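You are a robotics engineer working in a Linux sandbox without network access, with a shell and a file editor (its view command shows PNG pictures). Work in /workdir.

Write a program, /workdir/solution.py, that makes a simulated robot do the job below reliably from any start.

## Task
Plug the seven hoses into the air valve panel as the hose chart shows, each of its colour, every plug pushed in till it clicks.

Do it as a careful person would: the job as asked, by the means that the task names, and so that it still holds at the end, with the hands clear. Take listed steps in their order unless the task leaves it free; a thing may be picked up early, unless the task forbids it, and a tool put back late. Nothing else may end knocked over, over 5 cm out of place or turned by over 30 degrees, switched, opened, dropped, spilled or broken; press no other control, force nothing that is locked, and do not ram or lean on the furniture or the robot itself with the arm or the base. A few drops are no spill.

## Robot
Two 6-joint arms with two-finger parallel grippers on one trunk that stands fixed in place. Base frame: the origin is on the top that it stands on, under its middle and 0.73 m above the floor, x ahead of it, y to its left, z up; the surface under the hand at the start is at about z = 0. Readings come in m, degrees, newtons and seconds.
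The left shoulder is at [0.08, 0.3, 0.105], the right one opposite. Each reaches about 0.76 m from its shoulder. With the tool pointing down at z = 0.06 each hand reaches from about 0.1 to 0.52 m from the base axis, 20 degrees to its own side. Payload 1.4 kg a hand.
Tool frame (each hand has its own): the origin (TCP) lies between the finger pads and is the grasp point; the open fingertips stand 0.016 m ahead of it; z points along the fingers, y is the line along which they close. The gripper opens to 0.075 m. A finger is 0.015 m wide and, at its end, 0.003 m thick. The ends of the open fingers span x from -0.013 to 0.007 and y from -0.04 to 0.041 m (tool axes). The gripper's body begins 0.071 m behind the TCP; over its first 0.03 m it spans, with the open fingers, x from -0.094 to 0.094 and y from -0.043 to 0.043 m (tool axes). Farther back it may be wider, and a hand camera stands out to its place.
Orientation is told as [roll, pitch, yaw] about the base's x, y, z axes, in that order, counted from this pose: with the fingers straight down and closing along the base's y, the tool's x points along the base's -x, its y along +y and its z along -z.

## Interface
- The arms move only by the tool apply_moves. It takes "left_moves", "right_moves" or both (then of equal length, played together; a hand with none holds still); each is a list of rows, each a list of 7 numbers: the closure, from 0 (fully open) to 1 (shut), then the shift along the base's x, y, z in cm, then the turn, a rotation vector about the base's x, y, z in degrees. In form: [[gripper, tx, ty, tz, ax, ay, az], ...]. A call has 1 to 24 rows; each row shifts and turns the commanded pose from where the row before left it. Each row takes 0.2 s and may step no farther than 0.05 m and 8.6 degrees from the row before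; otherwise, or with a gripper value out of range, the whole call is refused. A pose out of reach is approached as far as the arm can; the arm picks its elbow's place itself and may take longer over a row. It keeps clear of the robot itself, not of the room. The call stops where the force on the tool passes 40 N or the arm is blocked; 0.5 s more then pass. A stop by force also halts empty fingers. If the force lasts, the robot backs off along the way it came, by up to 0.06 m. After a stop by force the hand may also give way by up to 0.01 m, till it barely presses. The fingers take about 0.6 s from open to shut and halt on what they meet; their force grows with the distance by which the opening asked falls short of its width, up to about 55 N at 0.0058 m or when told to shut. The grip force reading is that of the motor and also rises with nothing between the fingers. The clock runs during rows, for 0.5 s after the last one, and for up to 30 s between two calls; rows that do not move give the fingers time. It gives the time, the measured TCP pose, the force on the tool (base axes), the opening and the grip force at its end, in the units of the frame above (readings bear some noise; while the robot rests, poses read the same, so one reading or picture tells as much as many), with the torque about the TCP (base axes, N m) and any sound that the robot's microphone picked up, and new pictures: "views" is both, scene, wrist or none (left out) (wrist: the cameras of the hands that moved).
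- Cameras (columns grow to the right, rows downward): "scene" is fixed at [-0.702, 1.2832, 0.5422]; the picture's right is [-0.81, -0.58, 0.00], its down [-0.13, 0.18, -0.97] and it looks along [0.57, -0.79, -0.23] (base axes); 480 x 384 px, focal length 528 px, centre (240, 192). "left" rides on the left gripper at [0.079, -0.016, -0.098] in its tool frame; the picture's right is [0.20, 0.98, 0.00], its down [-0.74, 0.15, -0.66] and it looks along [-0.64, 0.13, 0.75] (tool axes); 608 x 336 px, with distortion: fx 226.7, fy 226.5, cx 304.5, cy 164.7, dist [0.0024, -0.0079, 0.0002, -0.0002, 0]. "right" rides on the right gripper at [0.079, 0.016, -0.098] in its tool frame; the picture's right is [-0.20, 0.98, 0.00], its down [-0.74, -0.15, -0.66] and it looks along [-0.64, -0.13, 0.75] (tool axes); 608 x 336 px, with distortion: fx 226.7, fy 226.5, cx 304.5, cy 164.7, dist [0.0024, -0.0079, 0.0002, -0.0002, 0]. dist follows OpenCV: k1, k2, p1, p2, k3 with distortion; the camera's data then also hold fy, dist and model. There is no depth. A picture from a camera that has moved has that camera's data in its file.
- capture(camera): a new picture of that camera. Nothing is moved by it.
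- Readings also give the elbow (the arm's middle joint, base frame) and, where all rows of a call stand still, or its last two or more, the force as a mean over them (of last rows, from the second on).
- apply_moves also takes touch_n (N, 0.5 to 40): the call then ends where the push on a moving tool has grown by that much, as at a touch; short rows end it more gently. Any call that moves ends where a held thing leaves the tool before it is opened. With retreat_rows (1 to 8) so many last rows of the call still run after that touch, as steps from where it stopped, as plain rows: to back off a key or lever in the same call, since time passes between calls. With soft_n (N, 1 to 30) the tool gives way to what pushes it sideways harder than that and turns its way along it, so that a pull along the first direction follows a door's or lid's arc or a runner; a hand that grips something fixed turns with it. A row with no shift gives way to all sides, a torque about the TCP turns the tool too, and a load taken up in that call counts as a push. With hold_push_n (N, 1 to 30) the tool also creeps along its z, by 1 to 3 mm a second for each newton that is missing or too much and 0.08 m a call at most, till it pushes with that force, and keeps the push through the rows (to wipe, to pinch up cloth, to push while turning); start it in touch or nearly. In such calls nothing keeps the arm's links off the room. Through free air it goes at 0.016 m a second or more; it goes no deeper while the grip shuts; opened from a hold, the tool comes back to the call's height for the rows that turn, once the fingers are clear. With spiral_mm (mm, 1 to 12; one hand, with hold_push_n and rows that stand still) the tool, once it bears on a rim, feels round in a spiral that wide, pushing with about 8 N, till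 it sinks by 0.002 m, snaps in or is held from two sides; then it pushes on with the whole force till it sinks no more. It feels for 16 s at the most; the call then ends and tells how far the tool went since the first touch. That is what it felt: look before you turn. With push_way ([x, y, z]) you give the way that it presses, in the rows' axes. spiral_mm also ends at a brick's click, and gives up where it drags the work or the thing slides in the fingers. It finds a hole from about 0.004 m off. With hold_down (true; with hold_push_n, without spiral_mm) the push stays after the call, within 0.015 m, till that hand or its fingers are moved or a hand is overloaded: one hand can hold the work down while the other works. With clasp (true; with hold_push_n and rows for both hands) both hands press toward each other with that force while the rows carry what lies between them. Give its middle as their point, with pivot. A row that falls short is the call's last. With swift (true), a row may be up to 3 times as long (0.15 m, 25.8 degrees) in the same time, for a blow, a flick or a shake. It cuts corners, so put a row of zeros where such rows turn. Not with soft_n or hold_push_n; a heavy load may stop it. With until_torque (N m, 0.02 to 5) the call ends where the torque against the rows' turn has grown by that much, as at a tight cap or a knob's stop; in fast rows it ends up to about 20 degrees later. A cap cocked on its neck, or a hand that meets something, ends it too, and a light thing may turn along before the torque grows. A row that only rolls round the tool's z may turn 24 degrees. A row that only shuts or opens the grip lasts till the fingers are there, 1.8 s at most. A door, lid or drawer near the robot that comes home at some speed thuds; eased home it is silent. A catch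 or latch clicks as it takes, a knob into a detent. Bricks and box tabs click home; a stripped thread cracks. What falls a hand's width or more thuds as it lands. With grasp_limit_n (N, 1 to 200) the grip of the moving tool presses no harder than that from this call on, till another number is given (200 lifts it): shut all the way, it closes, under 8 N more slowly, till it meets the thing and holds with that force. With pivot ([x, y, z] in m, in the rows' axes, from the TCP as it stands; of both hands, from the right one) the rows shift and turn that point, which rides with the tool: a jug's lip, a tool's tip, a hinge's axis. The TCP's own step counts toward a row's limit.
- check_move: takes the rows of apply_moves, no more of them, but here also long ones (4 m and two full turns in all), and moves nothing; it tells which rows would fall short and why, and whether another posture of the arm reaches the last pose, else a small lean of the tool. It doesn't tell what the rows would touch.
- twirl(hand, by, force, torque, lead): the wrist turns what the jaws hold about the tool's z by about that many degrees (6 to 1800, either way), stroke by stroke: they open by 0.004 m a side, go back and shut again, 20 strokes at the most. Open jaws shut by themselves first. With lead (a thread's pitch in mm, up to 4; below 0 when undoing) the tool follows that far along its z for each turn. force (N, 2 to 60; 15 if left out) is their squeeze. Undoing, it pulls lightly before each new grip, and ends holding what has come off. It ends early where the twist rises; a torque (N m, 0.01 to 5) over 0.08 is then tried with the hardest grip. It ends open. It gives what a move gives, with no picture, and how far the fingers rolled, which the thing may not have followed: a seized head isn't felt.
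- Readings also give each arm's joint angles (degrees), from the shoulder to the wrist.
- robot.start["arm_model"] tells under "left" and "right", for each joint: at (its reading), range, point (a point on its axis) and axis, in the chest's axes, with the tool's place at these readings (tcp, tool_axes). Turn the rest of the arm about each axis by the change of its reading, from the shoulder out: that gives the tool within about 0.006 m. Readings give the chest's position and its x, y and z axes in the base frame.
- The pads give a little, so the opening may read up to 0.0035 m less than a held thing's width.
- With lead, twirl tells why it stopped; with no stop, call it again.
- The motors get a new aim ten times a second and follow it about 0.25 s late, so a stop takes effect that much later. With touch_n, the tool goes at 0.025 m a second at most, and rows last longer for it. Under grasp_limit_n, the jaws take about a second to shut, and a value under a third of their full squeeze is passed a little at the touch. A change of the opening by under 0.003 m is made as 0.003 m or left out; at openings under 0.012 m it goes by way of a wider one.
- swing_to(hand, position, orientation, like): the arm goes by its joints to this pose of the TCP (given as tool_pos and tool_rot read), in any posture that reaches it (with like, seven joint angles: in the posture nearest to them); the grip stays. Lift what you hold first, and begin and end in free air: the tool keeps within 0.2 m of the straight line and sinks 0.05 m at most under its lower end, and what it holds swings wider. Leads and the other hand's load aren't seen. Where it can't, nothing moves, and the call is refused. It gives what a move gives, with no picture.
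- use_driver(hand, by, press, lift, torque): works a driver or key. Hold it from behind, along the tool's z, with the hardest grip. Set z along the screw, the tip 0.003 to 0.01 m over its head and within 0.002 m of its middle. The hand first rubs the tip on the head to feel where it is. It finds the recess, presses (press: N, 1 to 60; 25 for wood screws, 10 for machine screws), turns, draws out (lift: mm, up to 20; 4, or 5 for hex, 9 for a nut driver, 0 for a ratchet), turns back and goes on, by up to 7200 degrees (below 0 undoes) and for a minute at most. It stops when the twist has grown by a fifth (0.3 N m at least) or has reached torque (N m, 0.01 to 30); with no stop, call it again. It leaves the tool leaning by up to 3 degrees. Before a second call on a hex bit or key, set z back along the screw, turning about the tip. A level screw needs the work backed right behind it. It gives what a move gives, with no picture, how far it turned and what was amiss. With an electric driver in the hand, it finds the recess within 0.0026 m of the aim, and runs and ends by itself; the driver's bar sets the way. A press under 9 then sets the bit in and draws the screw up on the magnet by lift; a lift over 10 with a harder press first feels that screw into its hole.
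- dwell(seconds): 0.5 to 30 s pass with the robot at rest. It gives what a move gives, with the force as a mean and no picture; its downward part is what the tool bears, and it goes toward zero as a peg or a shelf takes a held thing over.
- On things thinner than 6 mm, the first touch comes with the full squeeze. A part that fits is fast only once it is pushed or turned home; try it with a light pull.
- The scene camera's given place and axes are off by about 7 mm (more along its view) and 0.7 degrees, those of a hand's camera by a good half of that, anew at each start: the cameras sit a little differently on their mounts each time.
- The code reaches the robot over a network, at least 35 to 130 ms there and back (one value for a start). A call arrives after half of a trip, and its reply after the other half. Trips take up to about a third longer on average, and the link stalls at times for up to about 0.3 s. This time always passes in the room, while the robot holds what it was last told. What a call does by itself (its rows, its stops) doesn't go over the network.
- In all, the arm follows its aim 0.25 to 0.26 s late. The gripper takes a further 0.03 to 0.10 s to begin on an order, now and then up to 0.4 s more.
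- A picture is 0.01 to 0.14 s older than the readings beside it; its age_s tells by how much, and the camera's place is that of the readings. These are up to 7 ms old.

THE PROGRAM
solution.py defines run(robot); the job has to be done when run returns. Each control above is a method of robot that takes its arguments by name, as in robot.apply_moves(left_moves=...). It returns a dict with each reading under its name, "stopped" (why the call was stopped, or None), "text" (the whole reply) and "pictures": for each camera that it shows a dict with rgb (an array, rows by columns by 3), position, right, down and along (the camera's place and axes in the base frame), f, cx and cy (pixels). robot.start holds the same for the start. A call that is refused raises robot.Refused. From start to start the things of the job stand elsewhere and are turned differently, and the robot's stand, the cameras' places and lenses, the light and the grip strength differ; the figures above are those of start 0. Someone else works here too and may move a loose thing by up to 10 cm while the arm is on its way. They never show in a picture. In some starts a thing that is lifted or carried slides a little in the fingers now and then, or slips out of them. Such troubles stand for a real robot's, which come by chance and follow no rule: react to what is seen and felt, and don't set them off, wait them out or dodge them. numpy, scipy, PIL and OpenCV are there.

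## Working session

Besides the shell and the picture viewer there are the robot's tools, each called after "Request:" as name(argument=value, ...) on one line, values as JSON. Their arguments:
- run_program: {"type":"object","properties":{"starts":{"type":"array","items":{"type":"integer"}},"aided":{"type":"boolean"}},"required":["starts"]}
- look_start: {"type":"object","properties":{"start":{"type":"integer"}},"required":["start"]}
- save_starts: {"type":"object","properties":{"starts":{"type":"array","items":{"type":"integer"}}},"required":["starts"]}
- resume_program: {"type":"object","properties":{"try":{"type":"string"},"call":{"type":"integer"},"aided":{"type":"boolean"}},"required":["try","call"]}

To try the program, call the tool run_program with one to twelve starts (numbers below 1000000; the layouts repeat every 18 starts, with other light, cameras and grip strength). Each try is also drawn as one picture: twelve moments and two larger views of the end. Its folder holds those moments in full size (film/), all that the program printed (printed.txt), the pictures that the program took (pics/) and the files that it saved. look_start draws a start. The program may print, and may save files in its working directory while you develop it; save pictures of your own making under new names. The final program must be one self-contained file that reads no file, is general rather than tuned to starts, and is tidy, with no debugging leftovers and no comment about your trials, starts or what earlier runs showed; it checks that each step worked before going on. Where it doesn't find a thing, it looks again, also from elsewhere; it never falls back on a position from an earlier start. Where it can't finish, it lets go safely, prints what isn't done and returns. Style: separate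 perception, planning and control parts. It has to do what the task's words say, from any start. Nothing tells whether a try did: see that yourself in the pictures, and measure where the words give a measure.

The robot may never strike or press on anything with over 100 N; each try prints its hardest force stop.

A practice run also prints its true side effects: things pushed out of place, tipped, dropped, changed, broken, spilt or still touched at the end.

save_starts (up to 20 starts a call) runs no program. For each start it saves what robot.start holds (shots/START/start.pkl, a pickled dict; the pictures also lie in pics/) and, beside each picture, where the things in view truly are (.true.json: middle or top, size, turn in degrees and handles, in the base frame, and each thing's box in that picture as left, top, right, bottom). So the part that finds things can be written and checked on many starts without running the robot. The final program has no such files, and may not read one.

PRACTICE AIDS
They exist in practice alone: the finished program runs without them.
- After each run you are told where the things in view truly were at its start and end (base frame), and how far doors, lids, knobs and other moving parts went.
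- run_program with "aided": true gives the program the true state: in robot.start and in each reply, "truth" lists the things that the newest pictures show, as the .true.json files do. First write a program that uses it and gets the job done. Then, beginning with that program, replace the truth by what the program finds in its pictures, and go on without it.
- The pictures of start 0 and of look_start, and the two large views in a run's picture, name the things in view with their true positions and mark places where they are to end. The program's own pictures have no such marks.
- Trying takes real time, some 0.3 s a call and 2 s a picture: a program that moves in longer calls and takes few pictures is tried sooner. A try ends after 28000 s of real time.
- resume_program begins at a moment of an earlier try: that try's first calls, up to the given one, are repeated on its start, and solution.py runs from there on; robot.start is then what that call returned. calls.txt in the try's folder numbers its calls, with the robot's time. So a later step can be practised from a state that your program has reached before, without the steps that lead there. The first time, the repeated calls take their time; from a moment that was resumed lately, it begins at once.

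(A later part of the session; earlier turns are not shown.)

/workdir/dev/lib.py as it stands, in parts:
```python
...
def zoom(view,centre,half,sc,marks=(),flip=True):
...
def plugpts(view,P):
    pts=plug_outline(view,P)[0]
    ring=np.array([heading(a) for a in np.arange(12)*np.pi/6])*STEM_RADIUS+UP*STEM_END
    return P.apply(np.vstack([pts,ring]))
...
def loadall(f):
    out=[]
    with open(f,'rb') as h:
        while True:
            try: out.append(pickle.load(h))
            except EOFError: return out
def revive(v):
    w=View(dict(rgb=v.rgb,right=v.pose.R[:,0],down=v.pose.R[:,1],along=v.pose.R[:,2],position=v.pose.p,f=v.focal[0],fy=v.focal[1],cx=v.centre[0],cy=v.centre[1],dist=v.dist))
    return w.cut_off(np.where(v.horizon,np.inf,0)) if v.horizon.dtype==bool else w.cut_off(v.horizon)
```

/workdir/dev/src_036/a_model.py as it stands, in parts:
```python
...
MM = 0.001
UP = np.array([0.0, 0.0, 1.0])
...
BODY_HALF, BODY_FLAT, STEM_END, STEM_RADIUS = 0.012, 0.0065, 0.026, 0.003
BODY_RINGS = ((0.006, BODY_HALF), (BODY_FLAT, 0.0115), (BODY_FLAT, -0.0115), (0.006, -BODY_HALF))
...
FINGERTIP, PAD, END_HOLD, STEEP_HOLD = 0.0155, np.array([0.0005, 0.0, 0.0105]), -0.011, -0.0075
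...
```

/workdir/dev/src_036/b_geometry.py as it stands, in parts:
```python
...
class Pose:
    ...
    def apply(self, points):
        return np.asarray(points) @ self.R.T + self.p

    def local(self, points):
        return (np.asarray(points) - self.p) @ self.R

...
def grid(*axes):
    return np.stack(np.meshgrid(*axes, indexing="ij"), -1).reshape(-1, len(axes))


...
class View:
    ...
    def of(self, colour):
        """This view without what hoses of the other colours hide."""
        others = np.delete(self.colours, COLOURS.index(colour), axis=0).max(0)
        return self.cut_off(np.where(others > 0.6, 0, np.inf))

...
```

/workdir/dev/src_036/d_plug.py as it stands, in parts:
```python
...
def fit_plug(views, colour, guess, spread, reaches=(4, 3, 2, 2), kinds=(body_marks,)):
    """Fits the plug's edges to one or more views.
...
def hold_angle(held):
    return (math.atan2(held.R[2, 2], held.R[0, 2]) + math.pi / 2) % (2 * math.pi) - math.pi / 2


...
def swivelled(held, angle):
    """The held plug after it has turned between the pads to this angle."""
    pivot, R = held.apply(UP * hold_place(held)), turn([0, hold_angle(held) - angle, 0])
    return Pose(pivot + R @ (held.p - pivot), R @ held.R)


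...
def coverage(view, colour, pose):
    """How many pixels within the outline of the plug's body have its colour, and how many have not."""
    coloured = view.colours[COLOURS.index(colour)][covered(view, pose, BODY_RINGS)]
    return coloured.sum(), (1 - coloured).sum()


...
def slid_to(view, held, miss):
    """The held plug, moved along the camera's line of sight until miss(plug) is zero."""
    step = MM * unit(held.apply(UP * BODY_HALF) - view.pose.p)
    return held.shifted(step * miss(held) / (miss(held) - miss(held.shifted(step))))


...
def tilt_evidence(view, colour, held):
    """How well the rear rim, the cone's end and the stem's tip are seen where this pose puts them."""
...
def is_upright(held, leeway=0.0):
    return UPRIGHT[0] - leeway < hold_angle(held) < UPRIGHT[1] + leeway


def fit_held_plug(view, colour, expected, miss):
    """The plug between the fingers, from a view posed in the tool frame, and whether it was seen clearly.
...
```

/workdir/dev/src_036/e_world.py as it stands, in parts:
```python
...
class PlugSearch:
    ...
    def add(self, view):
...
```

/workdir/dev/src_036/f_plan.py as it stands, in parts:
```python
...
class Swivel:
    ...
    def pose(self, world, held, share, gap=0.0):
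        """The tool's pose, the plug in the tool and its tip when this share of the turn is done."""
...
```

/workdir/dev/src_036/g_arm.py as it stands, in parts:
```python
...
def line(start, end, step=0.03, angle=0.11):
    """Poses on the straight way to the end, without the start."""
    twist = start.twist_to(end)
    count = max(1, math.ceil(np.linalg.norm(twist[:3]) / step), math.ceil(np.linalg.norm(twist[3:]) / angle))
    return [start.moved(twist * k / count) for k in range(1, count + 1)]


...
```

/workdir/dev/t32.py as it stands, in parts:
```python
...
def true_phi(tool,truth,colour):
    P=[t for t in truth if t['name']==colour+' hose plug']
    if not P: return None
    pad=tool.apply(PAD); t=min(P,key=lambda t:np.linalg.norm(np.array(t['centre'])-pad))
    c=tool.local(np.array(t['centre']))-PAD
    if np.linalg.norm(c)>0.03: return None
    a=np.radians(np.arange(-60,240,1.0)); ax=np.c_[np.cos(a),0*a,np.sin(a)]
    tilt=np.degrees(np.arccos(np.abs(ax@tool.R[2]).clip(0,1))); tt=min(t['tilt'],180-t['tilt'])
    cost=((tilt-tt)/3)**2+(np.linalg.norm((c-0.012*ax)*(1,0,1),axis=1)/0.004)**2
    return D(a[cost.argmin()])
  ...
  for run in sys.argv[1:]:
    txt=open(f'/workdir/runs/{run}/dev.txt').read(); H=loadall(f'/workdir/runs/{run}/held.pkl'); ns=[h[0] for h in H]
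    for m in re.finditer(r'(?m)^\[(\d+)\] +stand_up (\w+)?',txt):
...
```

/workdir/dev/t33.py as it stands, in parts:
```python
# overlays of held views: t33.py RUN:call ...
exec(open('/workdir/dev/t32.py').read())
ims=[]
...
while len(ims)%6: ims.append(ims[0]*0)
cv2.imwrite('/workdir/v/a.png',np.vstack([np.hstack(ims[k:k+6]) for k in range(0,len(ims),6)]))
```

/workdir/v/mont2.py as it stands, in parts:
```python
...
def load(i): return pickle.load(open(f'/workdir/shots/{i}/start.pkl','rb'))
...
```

```bash
cd /workdir; cat > dev/t36.py <<'E'
# dataset of held views with both true-angle candidates -> /tmp/held.pkl
exec(open('/workdir/dev/t32.py').read())
out=[]
for run in sorted(glob.glob('/workdir/runs/03[56]_*')):
    H=loadall(run+'/held.pkl'); last=None
    for n,side,v,colour,exp,tool,truth,w in H:
        if not is_upright(exp,0.15) or w<0.0095: continue
        P=[t for t in truth if t['name']==colour+' hose plug']
        if not P: continue
        t=min(P,key=lambda t:np.linalg.norm(np.array(t['centre'])-tool.apply(PAD))); c=tool.local(np.array(t['centre']))
        if np.linalg.norm(c-PAD)>0.03: continue
        base=D(math.atan2(-tool.R[2,2],-tool.R[2,0])); tt=min(t['tilt'],180-t['tilt']); lat=D(math.asin(abs(tool.R[2,1]))); tt=math.sqrt(max(0,tt*tt-lat*lat))
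        key=(round(base/4),round(tt/4))
        if key==last: continue
        last=key; out.append((run.split('/')[-1].replace('start',''),n,side,v,colour,exp,base,tt,c))
pickle.dump(out,open('/tmp/held.pkl','wb')); print(len(out))
E
python3 dev/t36.py; cat > dev/t37.py <<'E'
exec(open('/workdir/dev/lib.py').read())
D=math.degrees
if len(sys.argv)>2: exec(open(sys.argv[2]).read())
from multiprocessing import Pool
O=pickle.load(open('/tmp/held.pkl','rb'))
def one(k):
    run,n,side,v,colour,exp,base,tt,c=O[k]; h,clear=fit_held_plug(revive(v),colour,exp,off_pads)
    return (None if h is None else D(hold_angle(h)),clear)
with Pool(2) as p: R=p.map(one,range(len(O)),20)
pickle.dump(R,open('/tmp/res_%s.pkl'%sys.argv[1],'wb'))
err=np.array([99 if a is None else min(abs(a-o[6]-o[7]),abs(a-o[6]+o[7])) for (a,c),o in zip(R,O)]); cl=np.array([c for a,c in R]); big=np.array([o[7]>20 for o in O])
for nm,s in (('small',~big),('big',big)):
    print(nm,s.sum(),'clear: <4 %d <8 %d >8 %d'%((s&cl&(err<4)).sum(),(s&cl&(err>=4)&(err<8)).sum(),(s&cl&(err>=8)).sum()),'unclear: <8 %d <15 %d >15 %d none %d'%((s&~cl&(err<8)).sum(),(s&~cl&(err>=8)&(err<15)).sum(),(s&~cl&(err>=15)&(err<99)).sum(),(s&(err==99)).sum()))
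E
time python3 dev/t37.py old
```

```text
730
small 521 clear: <4 391 <8 8 >8 2 unclear: <8 89 <15 21 >15 9 none 1
big 209 clear: <4 11 <8 0 >8 2 unclear: <8 13 <15 9 >15 170 none 4
real	0m34.258s
user	1m2.812s
sys	0m4.387s
```

```bash
cd /workdir; cat > dev/t38.py <<'E'
exec(open('/workdir/dev/lib.py').read())
D=math.degrees
O=pickle.load(open('/tmp/held.pkl','rb')); R=pickle.load(open('/tmp/res_old.pkl','rb'))
def curve(view,colour,expected,miss=off_pads):
    view, best = view.of(colour), (-np.inf, None, 0.0)
    for angle, along in grid(np.arange(-0.6, 0.61, 0.1), np.arange(-8, 9) * MM):
        guess = swivelled(expected, hold_angle(expected) + angle) @ Pose(UP * along, np.eye(3))
        hits, misses = coverage(view, colour, guess)
        score = hits - 1.5 * misses - 25 * (abs(angle) > 0.05) - 100 * abs(angle) - 8 * (along / 0.003) ** 2
        if score > best[0]: best = (score, guess, hits / (hits + misses + 20))
    held, _ = fit_plug([view], colour, best[1], (0.0005, 0.002, 0.002, 0.01, 0.01, 0.03), (4, 3, 2))
    edge = held.apply([0.0, math.copysign(BODY_FLAT, held.local(view.pose.p)[1]), BODY_RINGS[1][1]])
    A=np.radians(np.arange(10,120,1.0))
    tilts = [Pose(edge + R @ (held.p - edge), R @ held.R) for R in map(turn, grid([0], hold_angle(held)-A, [0]))]
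    tilts = [slid_to(view, tilt, miss) for tilt in tilts]
    return A,tilts,np.array([tilt_evidence(view, colour, t) for t in tilts])
sel=[k for k,o in enumerate(O) if not R[k][1] and (o[7]>20)==(sys.argv[1]=='big')]
seen=set(); ims=[]
for k in sel[int(sys.argv[2]):]:
    run,n,side,v,colour,exp,base,tt,c=O[k]
    if (run,n//150) in seen: continue
    seen.add((run,n//150)); v=revive(v); A,T,E=curve(v,colour,exp)
    im=zoom(v,np.array([0,0,0.012]),(36,52),3,[(plugpts(v,T[E.argmax()])[::2],(255,255,255))],flip=False)
    g=np.zeros((90,im.shape[1],3),np.uint8); X=lambda a:int((a-10)/110*g.shape[1])
    for a in (base-tt,base+tt): cv2.line(g,(X(a),0),(X(a),90),(0,0,255))
    cv2.line(g,(X(D(hold_angle(exp))),0),(X(D(hold_angle(exp))),20),(0,255,0)); cv2.line(g,(0,45),(300,45),(90,90,90))
    cv2.polylines(g,[np.array([(X(D(a)),int(60-30*e)) for a,e in zip(A,E)])],False,(255,255,255))
    cv2.putText(im,'%s:%d %.0f/%.0f m%.0f'%(run[1:],n,base-tt,base+tt,D(A[E.argmax()])),(2,12),0,0.45,(0,255,255),1)
    ims.append(np.vstack([im,g]))
    if len(ims)==16: break
while len(ims)%8: ims.append(ims[0]*0)
cv2.imwrite('/workdir/v/a.png',np.vstack([np.hstack(ims[k:k+8]) for k in range(0,len(ims),8)]))
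E
python3 dev/t38.py big 40
```

```text
(no output)
```

View /workdir/v/a.png

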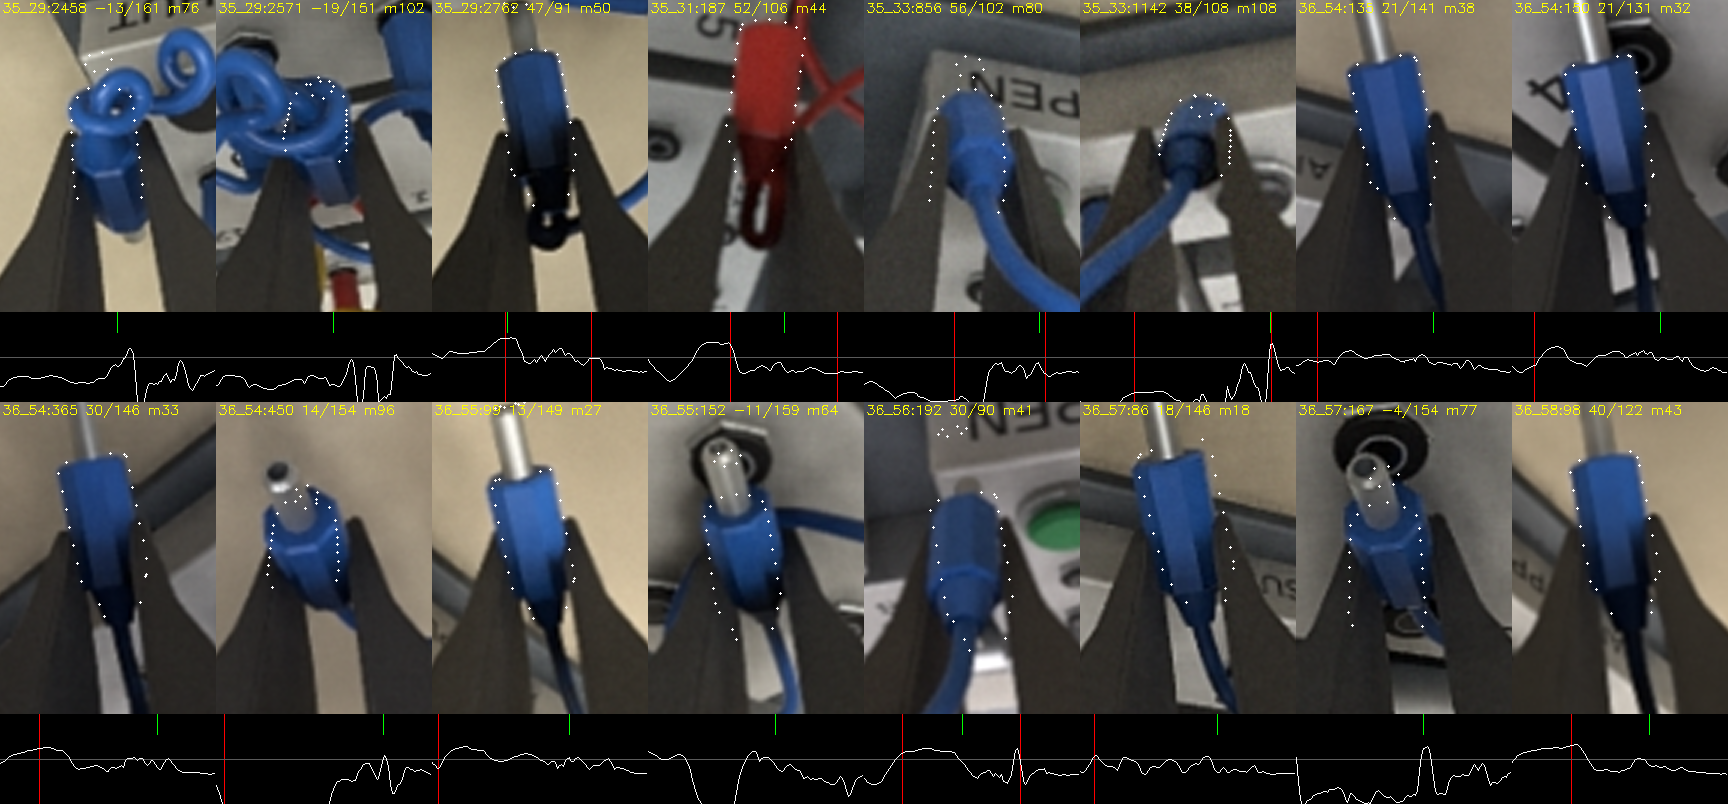

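```bash
cd /workdir; wc -l src/*.py; cat src/a_model.py src/b_geometry.py
```

```text
    95 src/a_model.py
   248 src/b_geometry.py
   335 src/c_track.py
   453 src/d_plug.py
   251 src/e_world.py
   529 src/f_plan.py
   158 src/g_arm.py
   338 src/h_hand.py
   316 src/i_job.py
  2723 total
"""Plugs the seven air hoses into the valve panel as the hose chart shows.

Parts: the known shapes, geometry, perception, planning, control and the job.
Lengths are in metres, joint angles in degrees, other angles in radians.
"""
import collections
import contextlib
import copy
import functools
import itertools
import math
from dataclasses import dataclass, replace

import cv2
import numpy as np
from scipy.ndimage import map_coordinates
from scipy.spatial import cKDTree
from scipy.spatial.transform import Rotation

# ======================================================================================
# Known shapes
# ======================================================================================

MM = 0.001
UP = np.array([0.0, 0.0, 1.0])
SIDES = ("left", "right")

COLOURS = ("red", "yellow", "blue")
HOSE_LENGTHS = {"red": 0.27, "yellow": 0.33, "blue": 0.23}
# A hose curls to a U. With one plug seated, a long one lets the other lie where it is dragged, up to about
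# these angles from the way that it curls; a short one stands up and sets it on end at this distance.
CURL_PLAY, SHORT_HOSE, HANGING_SPAN = {"red": 1.1, "yellow": 1.5, "blue": 0.4}, 0.25, 0.06
Hose = collections.namedtuple("Hose", "colour sockets")
# The hose chart, from the back of the panel to its front, so that finished hoses are least in the way.
CHART = (Hose("red", (12, 14)), Hose("red", (11, 13)), Hose("yellow", (5, 10)), Hose("yellow", (7, 8)),
         Hose("blue", (2, 9)), Hose("blue", (1, 4)), Hose("blue", (3, 6)))
PLUG_SPACING = 0.045
# How much less than its length a hose spans when its free plug trails over the table, and the
# hand's height at which that plug hangs under it.
TRAIL_SLACK, HANGING_HEIGHT = 0.105, 0.21

# The panel in its own frame: x towards the chart, y to the left, z up from the table.
PLATE_TOP, BLOCK_TOP, COLLAR_MID, COLLAR_TOP = 0.0074, 0.0338, 0.0385, 0.0397
COLLAR_RING, COLLAR_ROUND = 0.00662, 0.00107
SOCKETS = {n: np.array(xy) * MM for n, xy in {
    1: (-82, 42), 2: (-82, 0), 3: (-82, -42), 4: (-35, 135), 5: (10, 135), 6: (-35, -135),
    7: (10, -135), 8: (-2, 66), 9: (-20, 0), 10: (-2, -66), 11: (24, 22), 12: (24, -22),
    13: (95, 125), 14: (95, -5)}.items()}
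# The sockets from which a hose reaches well out over the table.
OUTER_SOCKETS = (1, 2, 3, 4, 5, 6, 7, 13)
BUTTONS = np.array([(-79, 132), (-79, -132)]) * MM
PLATE = np.array([-118.0, 131.6, -174.8, 174.8]) * MM
BLOCKS = np.array([(-104.9, 27.8, 100.2, 162.2), (-104.9, 27.8, -162.2, -100.2),
                   (-42.9, 45.8, -89.6, 89.6), (-104.9, -52.3, -67.6, 67.6),
                   (71.7, 117.4, 95.3, 144.5), (71.7, 117.4, -24.5, 24.5)]) * MM
# Cylinder, piston rod and brass valve as boxes (x0, x1, y0, y1, z0, z1).
FITTINGS = np.array([(81, 108, 24, 96, 0, 33), (91, 98, -78, -24, 0, 24),
                     (80, 109, -130, -72, 0, 36), (44, 140, -130, -105, 0, 34)]) * MM
# Outer walls of the blocks that can stand a plug upright: two ends and the inward direction.
WALLS = np.array([(-104.9, -60, -104.9, 60, 0), (-104.9, 108, -104.9, 154, 0), (-104.9, -154, -104.9, -108, 0),
                  (-97, 162.2, 20, 162.2, -90), (-97, -162.2, 20, -162.2, 90),
                  (80, 144.5, 109, 144.5, -90)]) * [MM, MM, MM, MM, math.pi / 180]

# The chart's stand, measured from the green dot on it: the dot's height, the foot's distance
# in front of it, the left and right ends, the top, and how far the face leans back.
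DOT_HEIGHT, CHART_FOOT, CHART_LEFT, CHART_RIGHT, CHART_TOP, CHART_LEAN = 0.054, 0.032, 0.05, 0.372, 0.27, 0.52

# The plug along its axis, from the middle of the eight-sided body towards the stem.
BODY_HALF, BODY_FLAT, STEM_END, STEM_RADIUS = 0.012, 0.0065, 0.026, 0.003
BODY_RINGS = ((0.006, BODY_HALF), (BODY_FLAT, 0.0115), (BODY_FLAT, -0.0115), (0.006, -BODY_HALF))
CONE_END, CONE_RADII, HOSE_RADIUS, RIM_RADIUS, STEM_BEVEL = -0.020, (0.005, 0.0033), 0.002, 0.0054, 0.0015
CONE_RINGS = ((CONE_RADII[0], -BODY_HALF), (CONE_RADII[1], CONE_END))
STEM_RINGS = ((STEM_RADIUS, BODY_HALF), (STEM_RADIUS, STEM_END))
OCTAGON = np.array([(math.cos(a), math.sin(a), 0.0) for a in np.radians(np.arange(22.5, 360, 45))]) / 0.9239

# Outline of the two fingers as the left camera sees them (tool frame, fingers shut).
# The right gripper is the mirror image.
FINGER_OUTLINES = (
    np.array([(-46.9, -1.2, -42.3), (-11.2, -0.1, 13.7), (6.8, 0.3, 16.2), (7.0, -2.6, 14.2),
              (7.2, -7.2, -12.1), (9.1, -23.7, -55.3), (9.2, -23.7, -63.0),
              (-10.4, -23.3, -63.4)]) * MM,
    np.array([(-44.6, 0.6, -37.3), (-5.5, 0.3, 14.7), (7.2, 0.3, 14.8), (7.2, 3.0, 14.5),
              (7.2, 7.8, -11.9), (7.9, 22.7, -49.5), (8.2, 22.5, -71.7)]) * MM)
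FULL_OPENING, WIDE_OPENING, PICK_OPENING, NARROW_OPENING, SNUG_OPENING = 0.075, 0.044, 0.03, 0.021, 0.017
# The fingers' ends and where the pads hold a plug (tool frame); the places on its axis for a flat and a steep one.
FINGERTIP, PAD, END_HOLD, STEEP_HOLD = 0.0155, np.array([0.0005, 0.0, 0.0105]), -0.011, -0.0075
# The angles in the tool at which a plug can be pushed into a socket.
UPRIGHT = np.radians((50, 102))
# A finger in steps from its tip (x0, thickness, z0, z1), and the rest of the left hand as boxes.
FINGER_STEPS = np.array([(-8, 4, 9, 15.5), (-16, 6, -1, 9), (-25, 8, -13, -1), (-35, 14, -27, -13),
                         (-47, 20, -42, -27), (-60, 24, -66, -42)]) * MM
HAND_BOXES = np.array([(-94, 10, -45, 45, -170, -66), (62, 95, -34, 2, -118, -84),
                       (10, 62, -22, -2, -130, -105)]) * MM
# The robot's own posts on the table: x, y, radius and height.
POSTS = np.array([(0.0, 0.0, 0.055, 0.6), (0.06, 0.3, 0.05, 0.4), (0.06, -0.3, 0.05, 0.4)])


# ======================================================================================
# Geometry
# ======================================================================================

def unit(v):
    return v / np.maximum(np.linalg.norm(v, axis=-1, keepdims=True), 1e-12)


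def turn(rotvec):
    return cv2.Rodrigues(np.asarray(rotvec, float))[0]


def turn_between(R_from, R_to):
    return Rotation.from_matrix(R_to @ R_from.T).as_rotvec()


def heading(angle):
    return np.array([math.cos(angle), math.sin(angle), 0.0])


def skew(v):
    return np.array([[0, -v[2], v[1]], [v[2], 0, -v[0]], [-v[1], v[0], 0]])


@dataclass
class Pose:
    p: np.ndarray
    R: np.ndarray

    def __matmul__(self, other):
        return Pose(self.p + self.R @ other.p, self.R @ other.R)

    def inverse(self):
        return Pose(-self.R.T @ self.p, self.R.T)

    def apply(self, points):
        return np.asarray(points) @ self.R.T + self.p

    def local(self, points):
        return (np.asarray(points) - self.p) @ self.R

    def shifted(self, shift):
        return Pose(self.p + shift, self.R)

    def moved(self, twist):
        return Pose(self.p + twist[:3], turn(twist[3:]) @ self.R)

    def twist_to(self, other):
        return np.r_[other.p - self.p, turn_between(self.R, other.R)]


def box_distance(points, boxes):
    """Signed distance from each point to each box (x0, x1, y0, y1, z0, z1)."""
    gap = np.maximum(boxes[:, 0::2] - points[:, None], points[:, None] - boxes[:, 1::2])
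    return np.linalg.norm(np.maximum(gap, 0), axis=2) + np.minimum(gap.max(2), 0)


def first_hit(boxes, eye, rays):
    """How many ray lengths from the eye each ray first meets one of the boxes."""
    rays = np.where(np.abs(rays) < 1e-9, 1e-9, rays)[:, None]
    near, far = (boxes[:, 0::2] - eye) / rays, (boxes[:, 1::2] - eye) / rays
    enter, leave = np.minimum(near, far).max(2), np.maximum(near, far).min(2)
    return np.where((enter < leave) & (leave > 0), enter, np.inf).min(1)


def grid(*axes):
    return np.stack(np.meshgrid(*axes, indexing="ij"), -1).reshape(-1, len(axes))


def leaning(direction, lean):
    """Tool axes with the body side towards a heading and the fingers leaning that way."""
    return turn(UP * direction) @ turn([0, -lean, 0]) @ np.diag([-1.0, 1.0, -1.0])


def hose_curve(start, start_way, end, end_way, length):
    """Points on a smooth curve of this length that leaves each end in the given direction."""
    t = np.linspace(0, 1, 25)[:, None]
    chord = (1 - t) ** 2 * (1 + 2 * t) * start + t ** 2 * (3 - 2 * t) * end
    bulge = 3 * t * (1 - t) * ((1 - t) * start_way + t * end_way)
    curves = chord + np.linspace(0.01, length, 30)[:, None, None] * bulge
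    return curves[np.abs(np.linalg.norm(np.diff(curves, axis=1), axis=2).sum(1) - length).argmin()]


def panel_boxes(filled=(), shrink=0.0):
    """Everything solid on the plate, with the plugs in the filled sockets, in the panel's frame."""
    blocks = np.c_[BLOCKS, np.zeros(len(BLOCKS)), np.full(len(BLOCKS), BLOCK_TOP)]
    posts = [(x, y, 0.014, BLOCK_TOP + 0.009) for x, y in BUTTONS] + [(*SOCKETS[n], 0.008, 0.07) for n in filled]
    posts = [(x - half, x + half, y - half, y + half, 0, top) for x, y, half, top in posts]
    return np.vstack([blocks, FITTINGS, posts]) + shrink * np.array([1, -1, 1, -1, 0, -1])


class Kinematics:
    """Closed-form model of one arm: base yaw, three pitch joints, wrist yaw and roll."""

    UPPER, FORE, BEND, WRIST, HAND, ASIDE, SHOULDER = 0.264, 0.2522, 0.2402, 0.074, 0.1662, 0.044, 0.02

    def __init__(self, side, model, chest):
        self.sign = 1 if side == "left" else -1
        self.base = np.array(chest) + [model["point"][0][0], model["point"][0][1], model["point"][1][2]]
        self.low, self.high = np.delete(np.array(model["range"]), 2, axis=0).T

    def chain(self, q):
        """The tool's pose, and a point on each joint's axis with that axis."""
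        a = np.radians(q)
        out = heading(-self.sign * a[0])
        across = np.array([-out[1], out[0], 0.0])

        def pitched(angle):
            return math.sin(angle) * out + math.cos(angle) * UP

        shoulder = self.base + self.SHOULDER * out
        elbow = shoulder + self.UPPER * pitched(a[1])
        wrist = elbow + self.FORE * pitched(a[1] + a[2] - self.BEND)
        pitch, yaw, roll = a[1] + a[2] + a[3], self.sign * (a[4] - math.pi / 2), -self.sign * a[5]
        hub = wrist + self.WRIST * pitched(pitch)
        x0 = pitched(pitch + math.pi / 2)
        z = math.cos(yaw) * pitched(pitch) + math.sin(yaw) * across
        y0 = math.cos(yaw) * across - math.sin(yaw) * pitched(pitch)
        x = math.cos(roll) * x0 + math.sin(roll) * y0
        y = math.cos(roll) * y0 - math.sin(roll) * x0
        tool = Pose(hub + self.HAND * z + self.ASIDE * x, np.array([x, y, z]).T)
        axes = np.array([-self.sign * UP, across, across, across, -self.sign * x0, -self.sign * z])
        return tool, np.array([self.base, shoulder, elbow, wrist, hub, hub]), axes

    def forward(self, q):
        return self.chain(q)[0]

    def inverse(self, tool):
        x, z = tool.R[:, 0], tool.R[:, 2]
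        hub = tool.p - self.HAND * z - self.ASIDE * x - self.base
        swing = math.atan2(hub[1], hub[0])
        out = heading(swing)
        across = np.array([-out[1], out[0], 0.0])
        pitch = math.atan2(z @ out, z[2]) % (2 * math.pi)
        yaw = math.asin(max(-1.0, min(1.0, z @ across)))
        r = math.hypot(hub[0], hub[1]) - self.SHOULDER - self.WRIST * math.sin(pitch)
        h = hub[2] - self.WRIST * math.cos(pitch)
        cos_elbow = (r * r + h * h - self.UPPER ** 2 - self.FORE ** 2) / (2 * self.UPPER * self.FORE)
        if abs(cos_elbow) >= 1:
            return None
        bend = math.acos(cos_elbow)
        lift = math.atan2(r, h) - math.atan2(self.FORE * math.sin(bend), self.UPPER + self.FORE * cos_elbow)
        x0 = math.cos(pitch) * out - math.sin(pitch) * UP
        y0 = math.cos(yaw) * across - math.sin(yaw) * (math.sin(pitch) * out + math.cos(pitch) * UP)
        roll = math.atan2(x @ y0, x @ x0)
        elbow = bend + self.BEND
        return np.degrees([-self.sign * swing, lift, elbow, pitch - lift - elbow,
                           self.sign * yaw + math.pi / 2, -self.sign * roll])

    def margin(self, q):
        """Degrees to the nearest joint limit or to the stretched elbow."""
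        return float(min((q - self.low).min(), (self.high - q).min(), q[2] - 26))

    def gravity_torques(self, q):
        tool, at, axes = self.chain(q)
        masses = ((1, 1.3, (at[1] + at[2]) / 2), (2, 1.0, (at[2] + at[3]) / 2),
                  (3, 0.45, (at[3] + at[4]) / 2), (4, 1.0, at[4] + 0.05 * tool.R[:, 2]))
        torques = np.zeros(6)
        for link, mass, centre in masses:
            lever = centre - at[:link + 1]
            torques[:link + 1] += 9.81 * mass * (lever[:, 0] * axes[:link + 1, 1]
                                                 - lever[:, 1] * axes[:link + 1, 0])
        return torques


class View:
    """One picture with the lens and the pose (right, down, along) of its camera."""

    def __init__(self, picture):
        self.rgb = np.ascontiguousarray(picture["rgb"][..., :3])
        self.grey = cv2.GaussianBlur(self.rgb.astype(np.float32).mean(2), (0, 0), 0.5)
        u, _, vt = np.linalg.svd(np.column_stack([picture["right"], picture["down"], picture["along"]]))
        self.pose = Pose(np.array(picture["position"], float), u @ vt)
        self.focal = np.array([picture["f"], picture.get("fy", picture["f"])])
        self.centre = np.array([picture["cx"], picture["cy"]])
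        self.dist = np.array(picture.get("dist", np.zeros(5)), float)
        self.size = np.array(self.grey.shape[::-1])
        self.horizon = np.full(self.grey.shape, np.inf)
        red, green, blue = cv2.GaussianBlur(self.rgb.astype(np.float32), (0, 0), 0.5).transpose(2, 0, 1)
        tints = np.array([red - 1.2 * green, green - 1.2 * blue, blue - np.maximum(red, 0.6 * green)])
        # From 0 to 1, how surely a pixel has each of the hoses' colours.
        self.colours = np.clip(tints / (np.array([red, green, blue]) + 12) / 0.42, 0, 1)

    def at(self, pose):
        other = copy.copy(self)
        other.pose = pose
        return other

    def cut_off(self, horizon):
        """This view with nothing shown beyond the given distance at each pixel."""
        other = copy.copy(self)
        other.horizon = np.minimum(self.horizon, horizon)
        return other

    def behind(self, frame, boxes):
        """This view without what the boxes, given in that frame, hide."""
        width, height = self.size // 2
        rays = self.rays(grid(np.arange(height), np.arange(width))[:, ::-1] * 2 + 0.5) @ frame.R
        distance = first_hit(boxes, frame.local(self.pose.p), rays).reshape(height, width)
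        return self.cut_off(np.kron(distance, np.ones((2, 2))) + 0.003)

    def of(self, colour):
        """This view without what hoses of the other colours hide."""
        others = np.delete(self.colours, COLOURS.index(colour), axis=0).max(0)
        return self.cut_off(np.where(others > 0.6, 0, np.inf))

    def _distortion(self, x, y):
        k1, k2, p1, p2, k3 = self.dist
        r2 = np.minimum(x * x + y * y, 4.0)
        gain = r2 * (k1 + r2 * (k2 + r2 * k3))
        return (x * gain + 2 * p1 * x * y + p2 * (r2 + 2 * x * x),
                y * gain + 2 * p2 * x * y + p1 * (r2 + 2 * y * y))

    def project(self, points):
        local = self.pose.local(points)
        depth = np.maximum(local[..., 2], 1e-3)
        x, y = np.clip(local[..., 0] / depth, -20, 20), np.clip(local[..., 1] / depth, -20, 20)
        dx, dy = self._distortion(x, y)
        return np.stack([x + dx, y + dy], -1) * self.focal + self.centre

    def rays(self, pixels):
        seen = (np.asarray(pixels, float) - self.centre) / self.focal
        x, y = seen[..., 0], seen[..., 1]
        for _ in range(4):
            dx, dy = self._distortion(x, y)
            x, y = seen[..., 0] - dx, seen[..., 1] - dy
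        return unit(np.stack([x, y, np.ones_like(x)], -1) @ self.pose.R.T)

    def on_level(self, pixels, z):
        rays = self.rays(pixels)
        return self.pose.p + rays * ((z - self.pose.p[2]) / np.minimum(rays[..., 2], -1e-3))[..., None]

    def depth(self, points):
        return self.pose.local(points)[..., 2]

    def shows(self, points, border=3):
        """Which points lie in the picture and are not known to be hidden."""
        pixels = self.project(points)
        inside = ((pixels >= border) & (pixels <= self.size - 1 - border)).all(-1)
        index = np.clip(np.rint(pixels), 0, self.size - 1).astype(int)
        near = np.linalg.norm(points - self.pose.p, axis=-1) < self.horizon[index[..., 1], index[..., 0]]
        return inside & near & (self.depth(points) > 0.02)

    def sample(self, image, points):
        pixels = self.project(points)
        return map_coordinates(image, [pixels[..., 1], pixels[..., 0]], order=1, mode="nearest")
```

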